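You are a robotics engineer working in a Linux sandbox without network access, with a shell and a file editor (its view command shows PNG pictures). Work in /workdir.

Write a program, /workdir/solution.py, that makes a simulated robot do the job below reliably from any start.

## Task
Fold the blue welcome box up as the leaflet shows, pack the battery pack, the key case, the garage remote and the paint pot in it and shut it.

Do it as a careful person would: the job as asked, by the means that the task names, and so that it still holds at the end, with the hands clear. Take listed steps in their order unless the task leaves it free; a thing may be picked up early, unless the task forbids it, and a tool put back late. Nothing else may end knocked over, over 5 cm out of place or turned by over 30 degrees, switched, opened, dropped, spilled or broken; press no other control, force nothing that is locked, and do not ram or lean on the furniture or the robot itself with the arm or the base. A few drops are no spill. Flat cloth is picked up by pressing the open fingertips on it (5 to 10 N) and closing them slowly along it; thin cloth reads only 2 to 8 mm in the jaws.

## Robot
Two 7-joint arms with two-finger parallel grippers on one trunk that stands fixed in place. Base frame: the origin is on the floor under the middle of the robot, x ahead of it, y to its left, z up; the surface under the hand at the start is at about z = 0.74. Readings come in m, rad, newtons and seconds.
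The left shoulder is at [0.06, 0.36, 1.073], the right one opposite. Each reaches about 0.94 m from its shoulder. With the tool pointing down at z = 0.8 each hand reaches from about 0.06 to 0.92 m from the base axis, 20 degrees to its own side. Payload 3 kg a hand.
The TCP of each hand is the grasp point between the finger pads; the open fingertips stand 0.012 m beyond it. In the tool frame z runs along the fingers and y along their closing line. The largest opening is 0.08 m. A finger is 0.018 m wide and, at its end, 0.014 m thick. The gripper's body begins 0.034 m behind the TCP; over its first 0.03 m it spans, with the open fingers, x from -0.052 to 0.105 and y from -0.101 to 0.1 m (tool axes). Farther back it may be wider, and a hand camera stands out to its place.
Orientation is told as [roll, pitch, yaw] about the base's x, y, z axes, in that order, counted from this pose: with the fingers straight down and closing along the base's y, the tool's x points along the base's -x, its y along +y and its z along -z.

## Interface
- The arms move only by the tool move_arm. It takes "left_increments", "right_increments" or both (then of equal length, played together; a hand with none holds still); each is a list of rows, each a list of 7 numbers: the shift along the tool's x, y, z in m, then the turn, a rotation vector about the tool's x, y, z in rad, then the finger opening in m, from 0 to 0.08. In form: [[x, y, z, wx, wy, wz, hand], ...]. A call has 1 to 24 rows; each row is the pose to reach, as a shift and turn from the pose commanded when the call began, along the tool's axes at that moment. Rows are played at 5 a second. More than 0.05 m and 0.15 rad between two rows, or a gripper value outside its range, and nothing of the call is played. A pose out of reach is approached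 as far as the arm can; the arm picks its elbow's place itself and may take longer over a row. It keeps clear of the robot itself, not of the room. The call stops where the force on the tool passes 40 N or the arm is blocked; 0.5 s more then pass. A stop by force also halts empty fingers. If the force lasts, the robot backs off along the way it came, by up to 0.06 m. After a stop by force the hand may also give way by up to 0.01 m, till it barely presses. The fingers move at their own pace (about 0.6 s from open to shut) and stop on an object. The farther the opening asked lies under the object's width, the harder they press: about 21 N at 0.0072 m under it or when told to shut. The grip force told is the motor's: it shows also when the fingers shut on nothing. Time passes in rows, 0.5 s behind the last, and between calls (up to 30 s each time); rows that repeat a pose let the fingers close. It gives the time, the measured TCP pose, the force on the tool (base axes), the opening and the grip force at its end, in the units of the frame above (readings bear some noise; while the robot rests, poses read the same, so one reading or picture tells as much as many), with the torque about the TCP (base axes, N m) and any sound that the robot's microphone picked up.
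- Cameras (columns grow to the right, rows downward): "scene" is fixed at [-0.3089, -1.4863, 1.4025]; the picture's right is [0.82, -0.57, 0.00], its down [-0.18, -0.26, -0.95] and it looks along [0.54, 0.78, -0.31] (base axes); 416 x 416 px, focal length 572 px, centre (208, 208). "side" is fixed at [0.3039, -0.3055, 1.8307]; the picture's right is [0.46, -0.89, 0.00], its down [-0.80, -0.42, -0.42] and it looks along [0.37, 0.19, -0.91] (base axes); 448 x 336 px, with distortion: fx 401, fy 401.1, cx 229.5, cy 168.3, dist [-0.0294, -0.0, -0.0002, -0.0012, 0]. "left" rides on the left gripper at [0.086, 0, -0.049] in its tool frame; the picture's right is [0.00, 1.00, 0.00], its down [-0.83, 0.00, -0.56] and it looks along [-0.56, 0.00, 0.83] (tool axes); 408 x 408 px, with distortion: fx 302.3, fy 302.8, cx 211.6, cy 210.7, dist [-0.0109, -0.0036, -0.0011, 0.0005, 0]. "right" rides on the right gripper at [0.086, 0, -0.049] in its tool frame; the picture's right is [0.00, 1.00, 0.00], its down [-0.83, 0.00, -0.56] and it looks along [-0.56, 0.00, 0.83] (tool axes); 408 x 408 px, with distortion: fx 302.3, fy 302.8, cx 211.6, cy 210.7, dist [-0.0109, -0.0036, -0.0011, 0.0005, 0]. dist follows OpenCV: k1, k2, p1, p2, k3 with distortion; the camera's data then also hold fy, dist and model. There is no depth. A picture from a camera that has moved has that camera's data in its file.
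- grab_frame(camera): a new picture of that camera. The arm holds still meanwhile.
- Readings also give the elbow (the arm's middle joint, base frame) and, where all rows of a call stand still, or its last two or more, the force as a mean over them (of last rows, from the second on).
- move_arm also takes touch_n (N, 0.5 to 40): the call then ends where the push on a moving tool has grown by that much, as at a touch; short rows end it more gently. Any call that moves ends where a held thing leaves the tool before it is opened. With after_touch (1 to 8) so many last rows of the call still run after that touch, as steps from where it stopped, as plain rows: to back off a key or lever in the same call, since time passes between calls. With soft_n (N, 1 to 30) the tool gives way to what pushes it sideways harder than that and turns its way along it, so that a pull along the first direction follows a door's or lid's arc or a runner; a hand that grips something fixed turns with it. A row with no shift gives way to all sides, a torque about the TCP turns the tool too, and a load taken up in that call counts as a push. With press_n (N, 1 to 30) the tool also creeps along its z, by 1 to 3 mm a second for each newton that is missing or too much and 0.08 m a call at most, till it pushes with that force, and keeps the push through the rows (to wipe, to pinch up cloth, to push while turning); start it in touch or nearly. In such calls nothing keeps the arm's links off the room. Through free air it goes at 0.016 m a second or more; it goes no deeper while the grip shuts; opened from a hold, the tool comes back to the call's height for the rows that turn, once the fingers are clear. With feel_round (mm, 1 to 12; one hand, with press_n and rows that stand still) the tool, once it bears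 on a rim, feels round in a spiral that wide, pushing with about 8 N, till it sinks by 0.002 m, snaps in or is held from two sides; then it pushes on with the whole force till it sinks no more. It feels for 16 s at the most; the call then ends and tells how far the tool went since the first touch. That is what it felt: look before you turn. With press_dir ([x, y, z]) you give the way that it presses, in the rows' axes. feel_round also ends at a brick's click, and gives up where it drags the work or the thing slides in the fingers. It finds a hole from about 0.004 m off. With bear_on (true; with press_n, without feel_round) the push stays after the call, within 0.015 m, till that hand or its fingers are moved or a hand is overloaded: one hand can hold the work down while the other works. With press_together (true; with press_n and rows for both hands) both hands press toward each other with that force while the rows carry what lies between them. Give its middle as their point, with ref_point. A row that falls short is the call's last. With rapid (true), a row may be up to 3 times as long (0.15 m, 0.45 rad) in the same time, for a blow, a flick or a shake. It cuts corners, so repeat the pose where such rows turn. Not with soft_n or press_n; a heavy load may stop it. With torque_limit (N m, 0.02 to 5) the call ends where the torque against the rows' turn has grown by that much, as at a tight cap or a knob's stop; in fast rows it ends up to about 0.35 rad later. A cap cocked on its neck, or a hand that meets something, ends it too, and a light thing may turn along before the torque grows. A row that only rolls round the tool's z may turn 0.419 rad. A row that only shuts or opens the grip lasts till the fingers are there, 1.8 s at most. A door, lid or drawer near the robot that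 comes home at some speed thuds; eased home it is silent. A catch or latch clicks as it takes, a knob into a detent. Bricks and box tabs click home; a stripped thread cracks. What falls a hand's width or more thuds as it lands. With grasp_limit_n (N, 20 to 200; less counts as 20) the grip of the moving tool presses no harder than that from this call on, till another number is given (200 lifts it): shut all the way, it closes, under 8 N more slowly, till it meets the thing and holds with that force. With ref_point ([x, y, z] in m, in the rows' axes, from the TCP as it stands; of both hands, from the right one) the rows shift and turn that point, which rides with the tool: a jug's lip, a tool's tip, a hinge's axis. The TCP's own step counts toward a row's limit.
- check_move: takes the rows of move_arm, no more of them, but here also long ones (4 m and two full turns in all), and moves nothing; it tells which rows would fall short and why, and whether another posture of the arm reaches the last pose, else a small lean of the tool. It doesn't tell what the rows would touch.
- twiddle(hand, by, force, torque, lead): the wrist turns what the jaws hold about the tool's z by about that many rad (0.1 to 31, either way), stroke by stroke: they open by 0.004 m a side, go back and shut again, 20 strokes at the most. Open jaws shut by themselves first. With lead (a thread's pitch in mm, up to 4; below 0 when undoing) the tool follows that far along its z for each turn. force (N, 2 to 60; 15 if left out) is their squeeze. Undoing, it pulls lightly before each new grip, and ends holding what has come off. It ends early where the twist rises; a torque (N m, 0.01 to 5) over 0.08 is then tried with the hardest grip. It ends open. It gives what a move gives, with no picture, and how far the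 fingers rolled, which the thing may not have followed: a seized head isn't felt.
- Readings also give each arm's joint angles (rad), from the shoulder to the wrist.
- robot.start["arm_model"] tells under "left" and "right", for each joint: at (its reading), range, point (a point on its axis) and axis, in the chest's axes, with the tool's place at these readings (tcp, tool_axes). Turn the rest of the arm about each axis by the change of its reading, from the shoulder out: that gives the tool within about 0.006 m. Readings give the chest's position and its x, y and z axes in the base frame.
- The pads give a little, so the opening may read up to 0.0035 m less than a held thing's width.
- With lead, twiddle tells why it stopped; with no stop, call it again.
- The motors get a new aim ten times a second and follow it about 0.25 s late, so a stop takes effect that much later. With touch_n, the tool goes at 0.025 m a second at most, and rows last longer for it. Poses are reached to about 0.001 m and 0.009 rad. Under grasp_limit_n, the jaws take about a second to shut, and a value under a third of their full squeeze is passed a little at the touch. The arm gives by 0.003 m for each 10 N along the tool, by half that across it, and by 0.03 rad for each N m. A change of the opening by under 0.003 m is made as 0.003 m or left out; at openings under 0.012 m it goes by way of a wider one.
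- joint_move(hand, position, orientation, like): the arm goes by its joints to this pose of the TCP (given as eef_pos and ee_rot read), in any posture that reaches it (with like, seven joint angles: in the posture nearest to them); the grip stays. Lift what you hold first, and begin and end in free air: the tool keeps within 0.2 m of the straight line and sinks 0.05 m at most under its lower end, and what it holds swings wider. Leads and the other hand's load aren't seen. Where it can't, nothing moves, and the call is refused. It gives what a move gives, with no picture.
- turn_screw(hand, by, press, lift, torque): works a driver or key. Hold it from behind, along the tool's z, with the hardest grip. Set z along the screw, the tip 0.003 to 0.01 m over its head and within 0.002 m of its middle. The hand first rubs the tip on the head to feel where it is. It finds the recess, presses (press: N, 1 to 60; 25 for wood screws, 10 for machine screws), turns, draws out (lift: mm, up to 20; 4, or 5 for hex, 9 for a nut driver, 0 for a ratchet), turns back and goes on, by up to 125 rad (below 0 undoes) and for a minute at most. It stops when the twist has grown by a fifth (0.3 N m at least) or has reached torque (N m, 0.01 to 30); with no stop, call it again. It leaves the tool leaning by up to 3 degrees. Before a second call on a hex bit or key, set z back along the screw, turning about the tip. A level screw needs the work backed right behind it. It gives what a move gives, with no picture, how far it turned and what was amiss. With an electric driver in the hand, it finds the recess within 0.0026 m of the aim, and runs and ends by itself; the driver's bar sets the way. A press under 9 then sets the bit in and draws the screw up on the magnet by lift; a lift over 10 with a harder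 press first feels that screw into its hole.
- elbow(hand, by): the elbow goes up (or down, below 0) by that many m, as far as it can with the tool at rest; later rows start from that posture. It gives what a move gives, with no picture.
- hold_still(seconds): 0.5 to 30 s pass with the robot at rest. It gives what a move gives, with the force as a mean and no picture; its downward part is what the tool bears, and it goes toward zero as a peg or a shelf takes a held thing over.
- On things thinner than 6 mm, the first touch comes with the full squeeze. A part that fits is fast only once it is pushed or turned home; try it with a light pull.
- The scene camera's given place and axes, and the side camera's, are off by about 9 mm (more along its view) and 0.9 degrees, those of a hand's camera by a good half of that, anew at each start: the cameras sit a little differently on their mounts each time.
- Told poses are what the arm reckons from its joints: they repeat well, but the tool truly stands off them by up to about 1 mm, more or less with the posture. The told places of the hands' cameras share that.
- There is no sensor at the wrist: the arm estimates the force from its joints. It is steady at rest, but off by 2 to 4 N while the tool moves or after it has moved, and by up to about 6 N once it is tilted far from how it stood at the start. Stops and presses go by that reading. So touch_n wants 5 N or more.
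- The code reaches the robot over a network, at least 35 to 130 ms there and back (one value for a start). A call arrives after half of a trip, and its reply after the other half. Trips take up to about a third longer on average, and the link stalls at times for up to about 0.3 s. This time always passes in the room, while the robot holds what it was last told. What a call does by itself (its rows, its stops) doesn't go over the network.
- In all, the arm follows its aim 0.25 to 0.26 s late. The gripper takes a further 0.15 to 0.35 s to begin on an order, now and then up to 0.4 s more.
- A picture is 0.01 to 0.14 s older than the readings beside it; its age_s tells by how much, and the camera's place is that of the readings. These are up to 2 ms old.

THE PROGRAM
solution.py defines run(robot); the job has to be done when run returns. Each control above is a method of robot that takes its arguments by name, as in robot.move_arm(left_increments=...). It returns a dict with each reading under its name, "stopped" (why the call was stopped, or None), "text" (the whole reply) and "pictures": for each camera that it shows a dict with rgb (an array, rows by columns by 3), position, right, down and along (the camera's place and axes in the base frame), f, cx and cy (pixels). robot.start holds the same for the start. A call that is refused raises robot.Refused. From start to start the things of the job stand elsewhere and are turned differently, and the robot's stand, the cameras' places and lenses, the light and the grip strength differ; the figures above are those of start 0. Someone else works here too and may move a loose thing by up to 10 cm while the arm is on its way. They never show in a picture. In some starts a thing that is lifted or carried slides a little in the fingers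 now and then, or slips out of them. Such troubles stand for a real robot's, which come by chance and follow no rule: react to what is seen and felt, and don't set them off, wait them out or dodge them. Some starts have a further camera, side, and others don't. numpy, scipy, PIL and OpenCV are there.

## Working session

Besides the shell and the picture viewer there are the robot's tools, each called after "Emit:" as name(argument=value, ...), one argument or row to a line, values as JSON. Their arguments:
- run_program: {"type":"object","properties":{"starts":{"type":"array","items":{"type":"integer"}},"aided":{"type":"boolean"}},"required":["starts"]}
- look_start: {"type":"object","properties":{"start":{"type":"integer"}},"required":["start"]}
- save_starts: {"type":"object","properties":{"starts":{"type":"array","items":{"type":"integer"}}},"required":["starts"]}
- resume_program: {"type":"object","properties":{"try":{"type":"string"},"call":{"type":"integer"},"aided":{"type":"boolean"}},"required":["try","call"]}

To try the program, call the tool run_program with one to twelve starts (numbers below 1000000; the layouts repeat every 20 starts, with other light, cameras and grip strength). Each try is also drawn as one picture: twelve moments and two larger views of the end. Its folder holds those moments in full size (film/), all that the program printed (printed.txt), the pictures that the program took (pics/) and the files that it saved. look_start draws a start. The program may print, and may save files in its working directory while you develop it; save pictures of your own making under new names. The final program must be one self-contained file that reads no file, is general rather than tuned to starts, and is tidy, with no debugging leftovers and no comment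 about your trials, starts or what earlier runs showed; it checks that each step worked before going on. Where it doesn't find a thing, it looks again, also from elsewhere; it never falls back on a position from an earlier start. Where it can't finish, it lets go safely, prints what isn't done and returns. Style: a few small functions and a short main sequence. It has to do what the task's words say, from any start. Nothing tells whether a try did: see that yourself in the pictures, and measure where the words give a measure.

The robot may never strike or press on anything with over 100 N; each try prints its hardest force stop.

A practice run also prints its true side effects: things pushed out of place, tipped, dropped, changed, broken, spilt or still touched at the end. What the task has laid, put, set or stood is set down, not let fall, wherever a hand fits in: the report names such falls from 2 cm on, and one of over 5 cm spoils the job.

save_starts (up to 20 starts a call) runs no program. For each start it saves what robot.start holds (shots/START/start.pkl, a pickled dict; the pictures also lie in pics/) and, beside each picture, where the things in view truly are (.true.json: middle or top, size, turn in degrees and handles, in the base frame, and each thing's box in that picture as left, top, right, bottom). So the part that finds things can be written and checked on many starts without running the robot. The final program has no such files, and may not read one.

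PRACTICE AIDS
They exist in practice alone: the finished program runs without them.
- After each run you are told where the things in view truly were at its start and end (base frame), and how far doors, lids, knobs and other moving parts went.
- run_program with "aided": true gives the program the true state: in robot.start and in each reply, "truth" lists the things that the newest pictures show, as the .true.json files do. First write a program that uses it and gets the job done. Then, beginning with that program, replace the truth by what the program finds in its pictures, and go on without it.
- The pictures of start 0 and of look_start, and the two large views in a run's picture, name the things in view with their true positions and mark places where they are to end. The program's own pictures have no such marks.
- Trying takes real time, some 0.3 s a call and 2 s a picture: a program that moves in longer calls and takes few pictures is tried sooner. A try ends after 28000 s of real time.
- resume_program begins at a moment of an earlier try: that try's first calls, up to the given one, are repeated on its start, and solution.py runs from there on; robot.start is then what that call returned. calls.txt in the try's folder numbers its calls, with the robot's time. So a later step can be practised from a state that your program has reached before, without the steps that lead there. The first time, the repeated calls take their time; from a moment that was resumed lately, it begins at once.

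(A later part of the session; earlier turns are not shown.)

```bash
cd /workdir && ls && cat build.sh && cat dev/wrap.py
```

```text
__pycache__
build.sh
dev
pics
runs
shots
solution.py
src
start0
tmp
#!/bin/bash
# build.sh final | build.sh [stop-title] [state file]
cd /workdir; cat src/*.py > solution.py
[ "$1" = final ] && exit
echo "STOP = '$1'" >> solution.py
if [ -n "$2" ]; then echo "RESUME = '$(cat $2)'" >> solution.py; else echo "RESUME = None" >> solution.py; fi
cat dev/wrap.py >> solution.py; [ -n "$3" ] && cat $3 >> solution.py; python -m py_compile solution.py


# ======== dev wrapper
import pickle, base64, zlib, sys, traceback
np.set_printoptions(suppress=True, precision=1, linewidth=200)
ONCE = True
LOG = open('log.txt', 'w'); SEEN = {}; CALLS = [0]; JOB = []; TRUTH = {}
def log(*a): print(*a, file=LOG, flush=True)
def fm(v, k=1): return ','.join('%.*f' % (k, x) for x in v)
FLAT = {'back wall': [(0, 120.8), (0, 96.5)], 'front wall': [(0, -120.9), (0, -96.5)], 'inner wall': [(0, -175), (0, -151.4)], 'lid': [(0, 236.3), (0, 144.6)], 'lid flap': [(0, 347.2), (0, 327.5)], 'wall top': [(0, -148.3), (0, -144.5)]}
for n_, sg_ in (('left', -1), ('right', 1)):
    FLAT.update({n_ + ' back ear': [(sg_ * 115.5, 120.1), (sg_ * 116.3, 93.1)], n_ + ' front ear': [(sg_ * 115.6, -122.4), (sg_ * 116.3, -93.2)], n_ + ' lid wing': [(sg_ * 106, 239.4), (sg_ * 87, 236.4)], n_ + ' side': [(sg_ * 115.6, 0), (sg_ * 91.5, 0)]})
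PARENT = {'inner wall': 'wall top', 'wall top': 'front wall', 'lid': 'back wall', 'lid flap': 'lid', 'left lid wing': 'lid', 'right lid wing': 'lid', 'left back ear': 'left side', 'left front ear': 'left side', 'right back ear': 'right side', 'right front ear': 'right side'}
def true_pose(P):
    A, Bq = [], []
    def flat(n): return n is None or (n in P and abs(P[n]['now']) < 2 and flat(PARENT.get(n)))
    for n, t in P.items():
        if n in FLAT and flat(PARENT.get(n)):
            A.append(FLAT[n][1]); Bq.append(t['pivot'][:2])
            if flat(n): A.append(FLAT[n][0]); Bq.append(t['centre'][:2])
    if len(A) < 3: return None
    A = np.array(A) @ [1, 1j]; Bq = np.array(Bq) @ [1000, 1000j]
    w = np.sum((Bq - Bq.mean()) * np.conj(A - A.mean())); w /= abs(w); o = Bq.mean() - w * A.mean()
    return np.array([o.real, o.imag, (np.degrees(np.angle(w)) + 90) % 180 - 90])
def short(n): return ''.join(w[0] for w in n.split())
def changes(rep):
    P = {t['name'].replace('blue welcome box ', ''): t for t in rep.get('truth', [])}; TRUTH.update(P); out = []
    for n, t in sorted(P.items()):
        if 'now' in t and abs(t['now'] - SEEN.get(n, 0)) > 0.9:
            SEEN[n] = t['now']; out.append('%s=%.0f' % (short(n), t['now']))
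    p = true_pose(P)
    if p is not None and (np.abs(p - SEEN.get('p', 0)) > (.8, .8, .25)).any(): SEEN['p'] = p; out.append('@' + fm(p))
    return out
class Spy:
    def __init__(s, robot): s.r = robot; s.start = robot.start; s.Refused = robot.Refused
    def __getattr__(s, name):
        def call(**kw):
            CALLS[0] += 1; rep = getattr(s.r, name)(**kw)
            if name != 'grab_frame': TRUTH.clear()
            s.notes = getattr(s, '__dict__').get('notes', []) + changes(rep)
            if name != 'grab_frame': s.notes += [l[:150] for l in rep['text'].split('\n') if l and not l.startswith(('clock', 'left_', 'right_', 'chest', 'right joints', 'left joints', 'stops so'))]
            return rep
        return call
_move = Arms.move
def move_(self, paths, step=40, **kw):
    try: _move(self, paths, step, **kw)
    finally:
        if paths and JOB:
            j = JOB[0]; b = j.box; names = [f.name for f in traceback.extract_stack()[:-1] if f.name not in ('move', 'inspect_', 'close_view')]
            notes = self.robot.__dict__.pop('notes', [])
            if notes or names[-1] not in ('lift', 'hover', 'reach'):
                log('  #%d' % CALLS[0], names[-1], *['%s[%s d%s F%s g%.0f]' % (h[0].upper(), fm(b.from_base(self.aim[h][0]), 0), fm(self.give(h) @ b.axes()), fm(self.reply[h + '_force'] @ b.axes(), 0), self.gap(h)) for h in paths], *notes)
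            for h in SIDE:
                SEEN['el' + h] = max(SEEN.get('el' + h, 0), abs(self.reply[h + '_elbow'][1])); SEEN['j6' + h] = min(SEEN.get('j6' + h, 9), self.reply[h + '_joint angles'][5])
Arms.move = move_
_fit = Job.fit
def fit_(self, views):
    before = dict(self.box.angles); ok = _fit(self, views); p = true_pose(TRUTH); hits = [v.outline(self.box)[1] < 1.5 for v in views]
    def tn(n):
        m = {'near': 'left', 'far': 'right'} if self.box.lid_side > 0 else {'near': 'right', 'far': 'left'}
        return ' '.join({**m, 'wing': 'lid wing', 'flap': 'lid flap'}.get(w, w) for w in n.split())
    log(' FIT #%d' % CALLS[0], ok, fm(self.box.place), '' if p is None else 'err ' + fm(self.box.place - p), *['%d/%d' % (h.sum(), len(h)) for h in hits],
        *['%s=%.0f%s' % (short(tn(n)), a, '(%.0f)' % TRUTH[tn(n)]['now'] if tn(n) in TRUTH else '') for n, a in self.box.angles.items() if a != 0])
    ims = []
    for v in views:
        im = v.picture['rgb'][..., ::-1].copy(); some, miss = v.outline(self.box)
        for q, e in zip(v.project(np.vstack(self.box.folded(EDGES))[some]), miss): im[int(round(q[1])), int(round(q[0]))] = (0, 255, 0) if e < 1.5 else (0, 0, 255)
        ims.append(im)
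    cv2.imwrite('fit%03d.jpg' % CALLS[0], np.hstack(ims), [cv2.IMWRITE_JPEG_QUALITY, 93])
    return ok
Job.fit = fit_
_init = Job.__init__
def init_(self, robot):
    _init(self, robot); JOB.append(self)
    if RESUME:
        S = pickle.loads(zlib.decompress(base64.b64decode(RESUME))); CALLS[0] = S['calls']; SEEN['skip'] = S['title']
        self.box.__dict__.update(S['box']); self.arms.aim = S['aim']; self.arms.readings = S['readings']; self.__dict__.update(S['job'])
        self.support, self.room = [CELL * (distance_to(~m) - distance_to(m)) for m in S['maps']]
Job.__init__ = init_
_attempt = attempt
def attempt(job, title, *a):
    if SEEN.get('skip', title) != title: return
    SEEN.pop('skip', None)
    log('== #%d t%.0f' % (CALLS[0], job.arms.reply['clock']), title, 'floor', fm(job.floor.values()), 'elbows', fm([SEEN.pop('el' + h, 0) for h in SIDE], 2), 'j6', fm([SEEN.pop('j6' + h, 0) for h in SIDE], 2))
    if job.room is not None:
        S = dict(calls=CALLS[0], title=title, box=job.box.__dict__, aim=job.arms.aim, readings=job.arms.readings, maps=[job.support > 0, job.room > 0], job={k: v for k, v in job.__dict__.items() if k not in ('robot', 'arms', 'box', 'support', 'room')})
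        open('state%03d.txt' % CALLS[0], 'w').write(base64.b64encode(zlib.compress(pickle.dumps(S))).decode())
    if STOP and title.startswith(STOP): return False
    if ONCE and not title.startswith(('find', 'make', 'pack')):
        try: a[0](job); return True
        except Failure: let_go(job); return False
    return _attempt(job, title, *a)
_finit = Failure.__init__
def finit_(self, *a): _finit(self, *a); log('!! #%d' % CALLS[0], *a)
Failure.__init__ = finit_
_run = run
def run(robot):
    _run(Spy(robot)); log('== END #%d t%.0f' % (CALLS[0], JOB[0].arms.reply['clock']), 'elbows', fm([SEEN.pop('el' + h, 0) for h in SIDE], 2))
```

```bash
cd /workdir && cat src/a_motion.py src/b_box.py src/d_job.py
```

```text
"""Fold the blue welcome box, pack the four things in it and shut it.

Lengths are in mm and angles in degrees; heights count from the table top.
A hand's pose is (middle between its fingertips, tool axes, finger opening).
"""
from contextlib import suppress
from copy import copy
from functools import partial
from itertools import product

import cv2
import numpy as np
from scipy.ndimage import map_coordinates
from scipy.optimize import least_squares
from scipy.spatial import ConvexHull
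from scipy.spatial.transform import Rotation

X, Y, Z = np.eye(3)
DOWN = np.diag([-1.0, 1.0, -1.0])
TABLE = 740.0
TIP = 12.0  # from the TCP to the fingertips
HALF_WIDTH = 8.8  # of a finger
THICKNESS = 14.0  # of a finger
SIDE = {"left": 1, "right": -1}


class Failure(Exception):
    """A step could not be done."""


def rot(axis, angle):
    return Rotation.from_rotvec(np.radians(angle) * np.asarray(axis, float)).as_matrix()


def vec(*values):
    return np.array(values, float)


def ramp(value, *knots):
    """Piecewise linear function through the given (value, result) pairs."""
    return np.interp(value, *zip(*knots))


# ---------------------------------------------------------------- motion


class Arms:
    """Turns absolute poses into the relative rows of move_arm."""

    def __init__(self, robot):
        self.robot, self.reply = robot, robot.start
        self.aim, self.readings = {}, {}
        for hand in SIDE:
            self.resync(hand, 80)

    def measured(self, hand):
        axes = Rotation.from_euler("xyz", self.reply[hand + "_ee_rot"]).as_matrix() @ DOWN
        return 1000 * np.array(self.reply[hand + "_eef_pos"]) - TABLE * Z + TIP * axes[:, 2], axes

    def gap(self, hand):
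        return 1000 * self.reply[hand + "_finger_gap"]

    def give(self, hand):
        """How far something pushes the fingertips off their aim."""
        return self.measured(hand)[0] - self.aim[hand][0]

    def resync(self, hand, gap):
        self.aim[hand], self.readings[hand] = (*self.measured(hand), gap), 1

    def trim(self, hand):
        """Corrects the reckoned aim by a reading that was taken in free air."""
        (place, axes, gap), (true_place, true_axes) = self.aim[hand], self.measured(hand)
        self.readings[hand] += 1
        turn = Rotation.from_matrix(true_axes @ axes.T).as_rotvec() / self.readings[hand]
        place = place + (true_place - place) / min(self.readings[hand], 3)
        self.aim[hand] = place, Rotation.from_rotvec(turn).as_matrix() @ axes, gap

    def row(self, hand, pose):
        (origin, frame, _), (place, axes, gap) = self.aim[hand], pose
        shift = frame.T @ (place - origin - TIP * (axes - frame)[:, 2]) / 1000
        return np.r_[shift, Rotation.from_matrix(frame.T @ axes).as_rotvec(), gap / 1000].tolist()

    def subdivide(self, paths, step):
        rows = {hand: [self.aim[hand]] for hand in paths}
        for goals in zip(*paths.values()):
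            legs = [(rows[hand], *rows[hand][-1][:2], *goal) for hand, goal in zip(paths, goals)]
            legs = [(out, p, q - p, a, Rotation.from_matrix(a.T @ b).as_rotvec(), gap) for out, p, a, q, b, gap in legs]
            count = 1 + int(max(max(np.linalg.norm(leg[2]) / step, np.linalg.norm(leg[4]) / 0.14) for leg in legs))
            for out, place, shift, axes, turn, gap in legs:
                for part in np.arange(1, count + 1) / count:
                    out.append((place + part * shift, axes @ Rotation.from_rotvec(part * turn).as_matrix(), gap))
        return {hand: poses[1:] for hand, poses in rows.items()}

    def move(self, paths, step=40, **options):
        """Plays {hand: [poses]} together, at no more than step mm a row."""
        rows = self.subdivide(paths, step)
        while any(rows.values()):
            call = {hand + "_increments": [self.row(hand, pose) for pose in rows[hand][:24]] for hand in rows}
            self.reply = self.robot.move_arm(**call, **options)
            stopped = self.reply["stopped"]
            short = [hand for hand in rows if hand + " hand out of reach" in self.reply["text"]]
            for hand in rows:
                self.aim[hand] = rows[hand][:24][-1]
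                rows[hand] = rows[hand][24:]
                if stopped or hand in short:
                    self.resync(hand, self.aim[hand][2])
            if stopped or short:
                raise Failure(stopped or f"a pose is out of the {short[0]} hand's reach")

    def lift(self, height=120, hands=SIDE):
        """Raises those hands straight up that are lower."""
        low = {hand: self.aim[hand] for hand in hands if self.aim[hand][0][2] < height - 2}
        self.move({hand: [(vec(*place[:2], height), axes, gap)] for hand, (place, axes, gap) in low.items()})

    def hover(self, poses):
        """Moves the hands through free air."""
        self.move({hand: [pose] for hand, pose in poses.items()})
        for hand in poses:
            self.trim(hand)


# ---------------------------------------------------------------- the box


def symmetric(*corners):
    return [*corners, *[(-x, y) for x, y in corners[::-1]]]


def cut_panels():
    """name: (parent, point on the crease, way from the crease outward, corners), on the flat blank."""
    panels = {
        "bottom": (None, (0, 0), Y, symmetric((93, -98), (93, 98))),
        "front wall": ("bottom", (0, -96.5), -Y, symmetric((93, -96.5), (93, -146))),
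        "wall top": ("front wall", (0, -144.5), -Y, symmetric((88.5, -144.5), (88.5, -152.9))),
        "inner wall": ("wall top", (0, -151.4), -Y, symmetric((89, -151.4), (86.1, -198.3))),
        "back wall": ("bottom", (0, 96.5), Y, symmetric((93, 96.5), (93, 146))),
        "lid": ("back wall", (0, 144.6), Y, symmetric((88.5, 144.6), (88.5, 328.5))),
        "flap": ("lid", (0, 327.5), Y, symmetric((82.6, 327.5), (70.6, 367.8))),
    }
    for where, sign in SIGN.items():
        for name, parent, (x, y), way, corners in (
            ("tab", "inner wall", (50, -199), -Y, [(33, -198), (35, -201.3), (66, -201.3), (68, -198)]),
            ("side", "bottom", (91.5, 0), sign * X, [(91.5, -94.6), (139.9, -94.6), (139.9, 94.6), (91.5, 94.6)]),
            ("front ear", where + " side", (112, -93.2), -Y,
             [(95, -93.2), (95, -153.6), (128, -153.6), (138, -133.7), (138, -93.2)]),
            ("back ear", where + " side", (132, 93.1), Y,
             [(95, 93.1), (138, 93.1), (138, 128.3), (128, 148.6), (95, 148.6)]),
            ("wing", "lid", (87, 296), sign * X,
             [(87, 149.4), (100, 154.7), (110, 165), (118, 177), (127.4, 195), (127.4, 305.6), (87, 322)]),
        ):
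            panels[f"{where} {name}"] = parent, (sign * x, y), way, [(sign * a, b) for a, b in corners]
    return panels


def rim(corners, spacing):
    """Points along the upper and lower edges of a panel."""
    lines = zip(np.array(corners), np.roll(corners, 1, axis=0))
    flat = np.vstack([np.linspace(a, b, 1 + int(np.linalg.norm(b - a) / spacing), False) for a, b in lines])
    return np.vstack([np.c_[flat, np.full(len(flat), z)] for z in (0, CARD)])


CARD = 3.0
SIGN = {"near": -1, "far": 1}
PANELS = cut_panels()
EARS = [f"{where} {end} ear" for end in ("front", "back") for where in SIGN]
WINGS = [where + " wing" for where in SIGN]
CORNERS = {name: rim(panel[3], np.inf) for name, panel in PANELS.items()}
EDGES = {name: rim(panel[3], 5) for name, panel in PANELS.items()}


class Box:
    """Where the box lies and how far it is folded. Its x points away from the robot and its y to the lid."""

    def __init__(self):
        self.place = np.zeros(3)  # x, y, yaw
        self.lid_side = 1  # 1 with the lid to the robot's left, else -1
        self.angles = dict.fromkeys(PANELS, 0.0)

    def axes(self):
        return rot(Z, self.place[2]) * [1, self.lid_side, 1]

    def to_base(self, points):
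        return points @ self.axes().T + vec(*self.place[:2], 0)

    def from_base(self, points):
        return (points - vec(*self.place[:2], 0)) @ self.axes()

    def moved(self, place):
        other = copy(self)
        other.place = place
        return other

    def folded(self, points=CORNERS):
        """Where the given points of each panel now are, in the base frame."""
        frames, result = {None: (self.axes(), vec(*self.place[:2], 0))}, []
        for name, (parent, crease, way, _) in PANELS.items():
            (axes, origin), pivot = frames[parent], vec(*crease, CARD / 2)
            turned = axes @ rot((way[1], -way[0], 0), self.angles[name])
            frames[name] = turned, origin + (axes - turned) @ pivot
            result.append(points[name] @ turned.T + frames[name][1])
        return result


# ---------------------------------------------------------------- hands and eyes together

FRONT, BACK = 90, -90  # the hands, by the end of the box they work at: the yaw that turns their camera outward


def pose(place, yaw, gap, lean=0):
    """At yaw 0 the fingers close along y; with a lean above 0 the wrist goes toward -y."""
    return vec(*place), rot(X, lean) @ rot(Z, yaw) @ DOWN, gap


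class Job:
    """The robot and what it has found out. Poses are given in the box's frame."""

    def __init__(self, robot):
        self.robot, self.arms, self.box = robot, Arms(robot), Box()
        self.mounts = {hand: np.zeros(6) for hand in SIDE}  # how the cameras sit off their told places
        self.floor = dict.fromkeys(SIDE, 0.0)  # at which height each hand feels the table
        self.things, self.support, self.room, self.workplace = {}, None, None, None

    def hand(self, end):
        return "right" if end * self.box.lid_side > 0 else "left"

    def in_base(self, end, place, axes, gap):
        box = self.box
        return box.to_base(place) + self.floor[self.hand(end)] * Z, box.axes() @ axes * [1, box.lid_side, 1], gap

    def move(self, paths, step=40):
        self.arms.move({self.hand(end): [self.in_base(end, *p) for p in path] for end, path in paths.items()}, step)

    def hover(self, poses):
        self.arms.hover({self.hand(end): self.in_base(end, *p) for end, p in poses.items()})

    def reach(self, poses, height=85):
        """Brings the hands to free places, from above."""
        self.arms.lift(height, map(self.hand, poses))
        self.hover({end: (vec(*place[:2], max(place[2], height)), *rest) for end, (place, *rest) in poses.items()})
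        self.move({end: [p] for end, p in poses.items()}, 25)

    def give(self, end):
        return self.arms.give(self.hand(end)) @ self.box.axes()

    def height(self, end):
        return self.arms.measured(self.hand(end))[0][2] - self.floor[self.hand(end)]

    def press(self, end, spot, gap=80, depth=8, yaw=None):
        """Presses the flat card on the table, with about 2.5 N for each mm of depth."""
        above, below = (pose((*spot, z), end if yaw is None else yaw, gap) for z in (CARD + 5, CARD - depth))
        self.reach({end: above})
        self.move({end: [below]}, 3.5)
        if self.give(end)[2] < depth / 3 or self.height(end) > CARD + 3:
            raise Failure("the card does not lie flat under the fingers")
        self.floor[self.hand(end)] += self.height(end) - CARD

    def look(self, hand):
        return View(self.robot.grab_frame(camera=hand)["pictures"][hand], self.mounts[hand])

    def overview(self, x=430):
        """Pictures of the whole table."""
        self.arms.lift()
        views = []
        for shift in (130, -130):
            self.arms.hover({hand: (vec(x, 230 * side + shift, 440), rot(Y, 10) @ DOWN, 80) for hand, side in SIDE.items()})
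            views += [self.look(hand) for hand in SIDE]
        return views

    def close_view(self, ends=(FRONT, BACK), yaw=None):
        stands = {FRONT: (0, -170, 170), BACK: (0, 300, 170)} if yaw is None else {FRONT: (-30, -90, 170), BACK: (-30, 250, 170)}
        self.reach({end: pose(stands[end], end if yaw is None else yaw, 80) for end in ends})
        return [self.look(self.hand(end)) for end in ends]

    def fit(self, views):
        bent = [name for name, angle in self.box.angles.items() if angle != 0]
        hits = np.concatenate(fit_box(self.box, views, bent))
        return hits.sum() > max(40, 0.6 * len(hits))

    def inspect(self, expected=(), ends=(FRONT, BACK)):
        """Looks where the box is now, and how far the creases stand that are expected at new angles."""
        self.box.angles.update(expected)
        views = self.close_view(ends)
        for name in expected:
            search_angle(self.box, views, name, np.arange(0, 111, 5))
        if not self.fit(views):
            raise Failure("the box does not look as it should")
        return views
```

```bash
cd /workdir && cat src/f_fold.py src/g_shut.py src/h_main.py
```

```text
# ---------------------------------------------------------------- folding


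def swung(way, angle):
    """The level direction way, turned upward by the angle."""
    return np.cos(np.radians(angle)) * way + np.sin(np.radians(angle)) * Z


def feel_edge(job, end, way, touch):
    """Moves the poses touch(push) against an edge that faces way, till it pushes back. Returns that push."""
    job.move({end: [touch(-6)]}, 4)
    job.move({end: [touch(-4)]})
    free, push = job.give(end) @ way, 3.0
    for _ in range(4):
        job.move({end: [touch(push)]}, 2)
        felt = job.give(end) @ way - free
        if felt > 1.5:
            return push
        push += min(2.5, 1.3 * (2.2 - felt))
    raise Failure("the card's edge is not to be felt")


def fold_over(job, end, name, length, top, gap=0):
    """The side of the fingers takes a panel's edge along upward, then pushes the panel over to the angle top."""
    (_, crease, way, _), start = PANELS[name], max(job.box.angles[name], 0)
    low = min(6, length * swung(way, start)[2] - 0.8)

    def touch(angle, push):
        edge = vec(*crease, CARD / 2) + length * swung(way, angle) + CARD / 2 * swung(way, angle - 90)
        overlap = ramp(angle, (start, low), (start + 70, max(low + 1.5, 4.5))) * swung(way, max(angle, 90))
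        return pose(edge - overlap + ((HALF_WIDTH if way[1] else THICKNESS) - push) * way, end, gap)

    job.reach({end: pose(touch(start, -6)[0] + 8 * Z, end, gap)})
    push = feel_edge(job, end, way, lambda push: touch(start, push)) if start < 20 else 3
    angles = np.r_[start + vec(0, 1.5, 4, 7, 11, 15), np.arange(start + 20, top - 10, 6), top - vec(9, 6, 4, 2, 1, 0, 0, 0)]
    job.move({end: [touch(a, ramp(a, (10, push), (50, push + 1), (90, 3), (150, 0))) for a in angles]})
    job.move({end: [pose(touch(a, -3)[0] + 6 * Z, end, gap) for a in np.arange(top - 10, 90, -12)]})


def check_angle(job, name, low, high):
    job.inspect({name: (low + high) / 2})
    if not low <= job.box.angles[name] <= high:
        raise Failure(f"the {name} stands at {job.box.angles[name]:.0f} degrees")


def fold_ear(job, name):
    """Card springs back by half, so an ear that is to stand is folded right over."""
    sign = SIGN[name.split()[0]]
    end, hold, length = (FRONT, (68 * sign, 70), 61.4) if "front" in name else (BACK, (33 * sign, -137), 55.1)
    job.press(-end, hold)
    if job.box.angles[name] < 3:
        job.press(end, (116 * sign, 130 * PANELS[name][2][1]), gap=0, depth=4)
    fold_over(job, end, name, length, 169)
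    check_angle(job, name, 78, 104)


def on_ear(end, sign, out, up, angle):
    """The outer finger touches an ear, out from the side's crease and up from its own; the side is at the angle."""
    point = vec(91.5 * sign, -93.2 * np.sign(end), CARD / 2) + out * swung(sign * X, angle) + up * swung(sign * X, angle + 90)
    return pose(point - 40 * sign * X, end, 80)


def raise_side(job, where):
    """Pushes a side upright by its front ear."""
    sign, start = SIGN[where], job.box.angles[where + " side"]
    job.press(BACK, (-22 * sign, 25), depth=11)
    job.reach({FRONT: on_ear(FRONT, sign, 54, 35, start)})
    angles = np.r_[start, start + 3, np.arange(start + 7, 90, 6), 91]
    job.move({FRONT: [on_ear(FRONT, sign, 46.5, ramp(a, (35, 35), (85, 28)), a) for a in angles]}, 6)
    job.move({FRONT: [on_ear(FRONT, sign, 43.5, 28, 91)] * 3})


def raise_sides(job):
    """Ends with the back hand on the box's bottom, where its palm keeps the back ears and so the sides in."""
    box = job.box
    if box.angles["near side"] < 35:
        raise_side(job, "near")
        job.move({FRONT: [on_ear(FRONT, -1, 47, 28, angle) for angle in range(90, 39, -10)]})
        check_angle(job, "near side", 30, 62)
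    raise_side(job, "far")
    job.inspect({"far side": 87}, [BACK])
    start = box.angles["near side"]
    job.reach({BACK: on_ear(BACK, -1, 42.5, 53.5, start + 4)})
    job.move({BACK: [on_ear(BACK, -1, 37.6, 49, a) if a < 63 else pose(on_ear(BACK, -1, 43.5, 37.5, a)[0] + THICKNESS * X, BACK, 80)
                     for a in np.linspace(start + 4, 90, 10)] + [pose((0, 93, 38), BACK, 80)]}, 8)
    job.reach({FRONT: pose((0, -93, 55), FRONT, 80)}, 70)
    job.move({FRONT: [pose((0, -93, 42), FRONT, 80)]}, 5)
    if not 44 < job.height(FRONT) < 52:
        raise Failure("the sides are not upright")
    job.press(BACK, (0, 86), gap=14, depth=10)
    job.inspect({"near side": 88, "far side": 88}, [FRONT])


def front_edge(wall, top, inner, length=47.9, under=0.0):
    """A point of the inner wall when the three creases of the front are at these angles."""
    return (vec(0, -96.5, CARD / 2) + 48 * swung(-Y, wall) + 6.9 * swung(-Y, wall + top)
            + length * swung(-Y, wall + top + inner) + under * swung(-Y, wall + top + inner - 90))


def roll_front(job):
    """Curls the front up by its edge, then rolls it over the ears and straddles it."""
    def curl(angle, push):
        return pose(front_edge(angle, 0.7 * angle, 0.6 * angle) + (0, push - 10.1, -0.7), 0, 0)

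    def roll(wall, back=0, gap=32):
        top, inner = ramp(wall, (0, 0), (36, 25), (90, 48)), ramp(wall, (0, 0), (36, 22), (90, 42))
        point = front_edge(wall, top, inner, under=1.5) - 15 * swung(-Y, max(90, wall + top + inner))
        return pose(point - (29 + back) * Y, 0, gap)

    job.reach({FRONT: pose(curl(0, -6)[0] + 8 * Z, 0, 0)})
    push = feel_edge(job, FRONT, -Y, lambda push: curl(0, push)) - 0.5
    job.move({FRONT: [curl(angle, push) for angle in (0.5, 1.2, 2.5, 4, 6, 8, 10, *range(12, 37, 3))]})
    job.move({FRONT: [curl(angle, (angle - 36) / 3) for angle in range(32, 11, -4)] + [roll(10, 12, 0), roll(10, 12)]})
    job.move({FRONT: [roll(angle) for angle in np.linspace(10, 90, 24)]})
    job.move({FRONT: [pose((0, y, z), 0, 32) for y, z in ((-88, 45), (-90, 35), (-93, 24))]}, 4)


def seat_front(job):
    """Presses on the front wall's top, which drives its tabs into their slots."""
    job.reach({FRONT: pose((0, -91, 56), FRONT, 80)})
    job.move({FRONT: [pose((0, -91, 38), FRONT, 80)] * 10}, 3)
    if not 48 < job.height(FRONT) < 52.5:
        raise Failure("the front wall has not gone home")
    job.move({FRONT: [pose((0, -91, 56), FRONT, 80)]}, 6)


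def fold_walls(job):
    raise_sides(job)
    roll_front(job)
    job.move({FRONT: [pose((0, -93, z), 0, gap) for z, gap in ((24, 22), (24, 14), (24, 6), (24, 22), (3, 22))]}, 4)
    job.move({FRONT: [pose((0, -93, 3), 0, 0)] * 5 + [pose((0, -93, z), 0, gap) for z, gap in ((3, 5), (-6, 5), (12, 25))]}, 4)
    seat_front(job)
    job.box.angles.update({"wall top": 86, "inner wall": 94})
    job.inspect({"front wall": 90, "near side": 88, "far side": 88})
    if min(job.box.angles[name] for name in ("front wall", "near side", "far side")) < 78:
        raise Failure("the walls do not stay up")


def fold_flap(job):
    """The flap is left short of square: its spring against the front wall is what keeps the lid shut."""
    job.press(FRONT, (0, 185), gap=60, depth=10)
    if job.box.angles["flap"] < 3:
        job.press(BACK, (0, 350), depth=4)
    fold_over(job, BACK, "flap", 40, 113, gap=80)
    check_angle(job, "flap", 45, 72)


def crack_wings(job):
    """A wing is too stiff to be lifted flat. One hand pins it down while the other tips the box toward it."""
    def tipped(sign, angle, gap=0):
        turn, pivot = rot(Y, sign * angle), vec(90 * sign, 0, CARD / 2)
        return pivot + turn @ (vec(0, -93, 6) - pivot) + ramp(angle, (0, 0), (20, 3)) * Z, turn @ DOWN, gap

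    job.reach({FRONT: tipped(1, 0, 40)})
    job.move({FRONT: [tipped(1, 0)]})
    for sign in (1, -1):
        job.press(BACK, (101 * sign, 245), depth=10, yaw=-90 - 90 * sign)
        job.move({FRONT: [tipped(sign, angle) for angle in np.linspace(3, 39, 12)]})
        job.move({FRONT: [tipped(sign, angle) for angle in np.linspace(35, 0, 8)]})
    job.move({FRONT: [tipped(1, 0, 40)]})
    job.inspect({"near wing": 9, "far wing": 9})
    seat_front(job)


def fold_wing(job, name):
    job.press(FRONT, (-12 * SIGN[name.split()[0]], 188), depth=11)
    fold_over(job, BACK, name, 38.5, 176)
    check_angle(job, name, 81, 97)


# ---------------------------------------------------------------- shutting


def lid_corner(angle):
    """The crease between lid and flap, with the lid swung up from the table by the angle; 180 is shut."""
    return vec(0, 96.5, CARD / 2) + 48.1 * swung(Y, np.clip(angle - 10, angle / 2, 90)) + 182.9 * swung(Y, angle)


def against(point, lean):
    """The front hand with the side of its fingertips on a point."""
    return pose(point - HALF_WIDTH * swung(Y, lean), FRONT, 80, lean)


def crease_back(job):
    """Lifts the lid by its flap once, so that the back wall will rise ahead of the lid."""
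    def by_flap(angle, gap=0):
        lean = ramp(angle, (10, 0), (50, 35))
        return pose(lid_corner(angle) + 16.5 * swung(Y, 90 + lean), 0, gap, lean)

    job.reach({BACK: pose((0, 329, 18), 0, 50), FRONT: pose((0, -93, 25), 0, 30)})
    job.move({BACK: [by_flap(0)], FRONT: [pose((0, -93, 25), 0, 0)]})
    job.move({BACK: [by_flap(angle) for angle in np.linspace(0, 75, 11)]})
    job.move({BACK: [by_flap(angle) for angle in np.linspace(68, 17, 8)] + [by_flap(17, 40)]})
    job.move({FRONT: [pose((0, -93, 25), 0, 30)]})
    job.box.angles["lid"] = 1
    check_angle(job, "back wall", 2, 20)
    seat_front(job)


def swing_lid(job):
    """The back hand pushes the lid up and over, while the front hand keeps the box from sliding."""
    def behind(angle, inward=None, off=0):
        lean, gap = ramp(angle, (50, -33), (90, -25)), ramp(angle, (60, 14), (120, 70))
        if inward is None:
            inward = ramp(angle, (30, 4.5), (50, 9), (85, 20), (105, 33), (132, 35), (156, 100))
        point = lid_corner(angle) + CARD / 2 * swung(Y, max(angle - 90, lean)) - inward * swung(Y, max(angle, 90 + lean))
        return pose(point + (gap / 2 + THICKNESS + off) * swung(Y, lean), 0, gap, lean)

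    stop, angles = vec(0, -98.5, 42), range(10, 131, 5)
    job.reach({FRONT: pose((0, -113, 42), FRONT, 80), BACK: pose((0, 400, 110), 0, 14)})
    job.hover({FRONT: against(stop, 15), BACK: behind(9, -75, 12)})
    job.move({BACK: [behind(9, 0, 8)]}, 15)
    job.move({BACK: [behind(a) for a in angles], FRONT: [against(stop, ramp(a, (40, 15), (90, 40))) for a in angles]})
    job.move({FRONT: [pose((0, -200, 100), FRONT, 80, 30)]})
    job.move({BACK: [behind(angle) for angle in range(132, 157, 3)]})


def clamp(angle, y=98.5, gap=70):
    """The back hand with one fingertip behind the back wall and the other on the lid."""
    along, behind = swung(Y, angle), vec(0, y, 41)
    way = behind - lid_corner(angle)
    across = (way @ along + np.sqrt(gap ** 2 - way @ way + (way @ along) ** 2)) * along - way
    return pose(behind + across / 2, 0, gap, np.degrees(np.arctan2(-across[2], -across[1])))


def tuck_flap(job):
    """The front hand bends the flap in behind the front wall while the lid comes down, then presses the lid home."""
    def on_flap(lid, flap, out):
        return against(lid_corner(lid) + out * swung(Y, lid + flap) + CARD / 2 * swung(Y, lid + flap - 90), 20)

    angles = np.linspace(163.5, 171, 6)
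    job.move({BACK: [clamp(162, 106), clamp(162)]}, 5)
    job.move({FRONT: [on_flap(162, 0, 40), on_flap(162, 45, 33)]})
    job.move({FRONT: [on_flap(162, flap, 33) for flap in range(50, 111, 5)]})
    job.move({BACK: [clamp(a) for a in angles], FRONT: [on_flap(a, 272 - a, ramp(a, (164, 32), (171, 19))) for a in angles]})
    job.move({BACK: [clamp(174)]})
    job.move({FRONT: [pose((0, y, z), FRONT, 80, 20) for y, z in ((-113, 62), (-110, 100), (-76, 100))]}, 20)
    job.move({FRONT: [pose((0, -76, 59), FRONT, 80, 20)]}, 6)
    if job.give(FRONT)[2] > 3:
        raise Failure("the lid does not go in")
    job.move({FRONT: [pose((0, -76, 52), FRONT, 80, 20)] * 3}, 3)
    job.move({BACK: [clamp(165, 96), clamp(165, 96), clamp(160, 110)]}, 6)


def shut_lid(job):
    swing_lid(job)
    tuck_flap(job)
    job.arms.lift(130)
    job.box.angles.update({"back wall": 88, "flap": 88, "near wing": 90, "far wing": 90})
    job.inspect({"lid": 92})
    if job.box.angles["back wall"] + job.box.angles["lid"] < 176:
        raise Failure("the lid has come up again")


# ---------------------------------------------------------------- the job


def let_go(job):
    """Sets down what is carried, opens what is pinched and lifts the hands clear."""
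    arms = job.arms
    for hand in SIDE:
        (place, axes, gap), width = arms.aim[hand], arms.gap(hand)
        if gap == 0 and width > 25:
            with suppress(Failure):
                arms.move({hand: [(vec(*place[:2], GRIP_HEIGHT), axes, 0)]}, 5, touch_n=10)
        if gap < width - 2:
            with suppress(Failure):
                arms.move({hand: [(*arms.aim[hand][:2], min(width + 12, 80))]})
    for hand in 2 * list(SIDE):
        with suppress(Failure):
            arms.lift(130, [hand])


def take_stock(job):
    """Finds the box and the things anew."""
    views, place = job.overview(), job.box.place
    job.things = find_things(views)
    if not job.fit(views):
        job.box.place = place
        search_box(job.box, views)
        job.fit(views)


def attempt(job, title, step):
    """Tries a step up to four times and tells whether it worked."""
    for earlier in range(4):
        try:
            if earlier:
                take_stock(job)
            step(job)
            return True
        except (Failure, job.robot.Refused) as failure:
            print(f"Could not {title}: {failure}.")
            let_go(job)
    return False


def steps(job):
    yield "find the blank", survey
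    yield "make room", make_room
    first = handle(job)
    yield f"fold the {first}", partial(fold_ear, name=first)
    yield "slide the blank", partial(slide_blank, name=first)
    for name in EARS:
        if name != first:
            yield f"fold the {name}", partial(fold_ear, name=name)
    yield "fold the walls", fold_walls
    yield "fold the flap", fold_flap
    yield "crease the wings", crack_wings
    for name in WINGS:
        yield f"fold the {name}", partial(fold_wing, name=name)
    for name in THINGS:
        yield f"pack the {name}", partial(pack, name=name)
    yield "crease the back wall", crease_back
    yield "shut the lid", shut_lid


def run(robot):
    job = Job(robot)
    ahead = steps(job)
    for title, step in ahead:
        if not attempt(job, title, step):
            print("Not done:", ", ".join([title, *dict(ahead)]))
            return
    print("The box is folded, packed and shut.")
```

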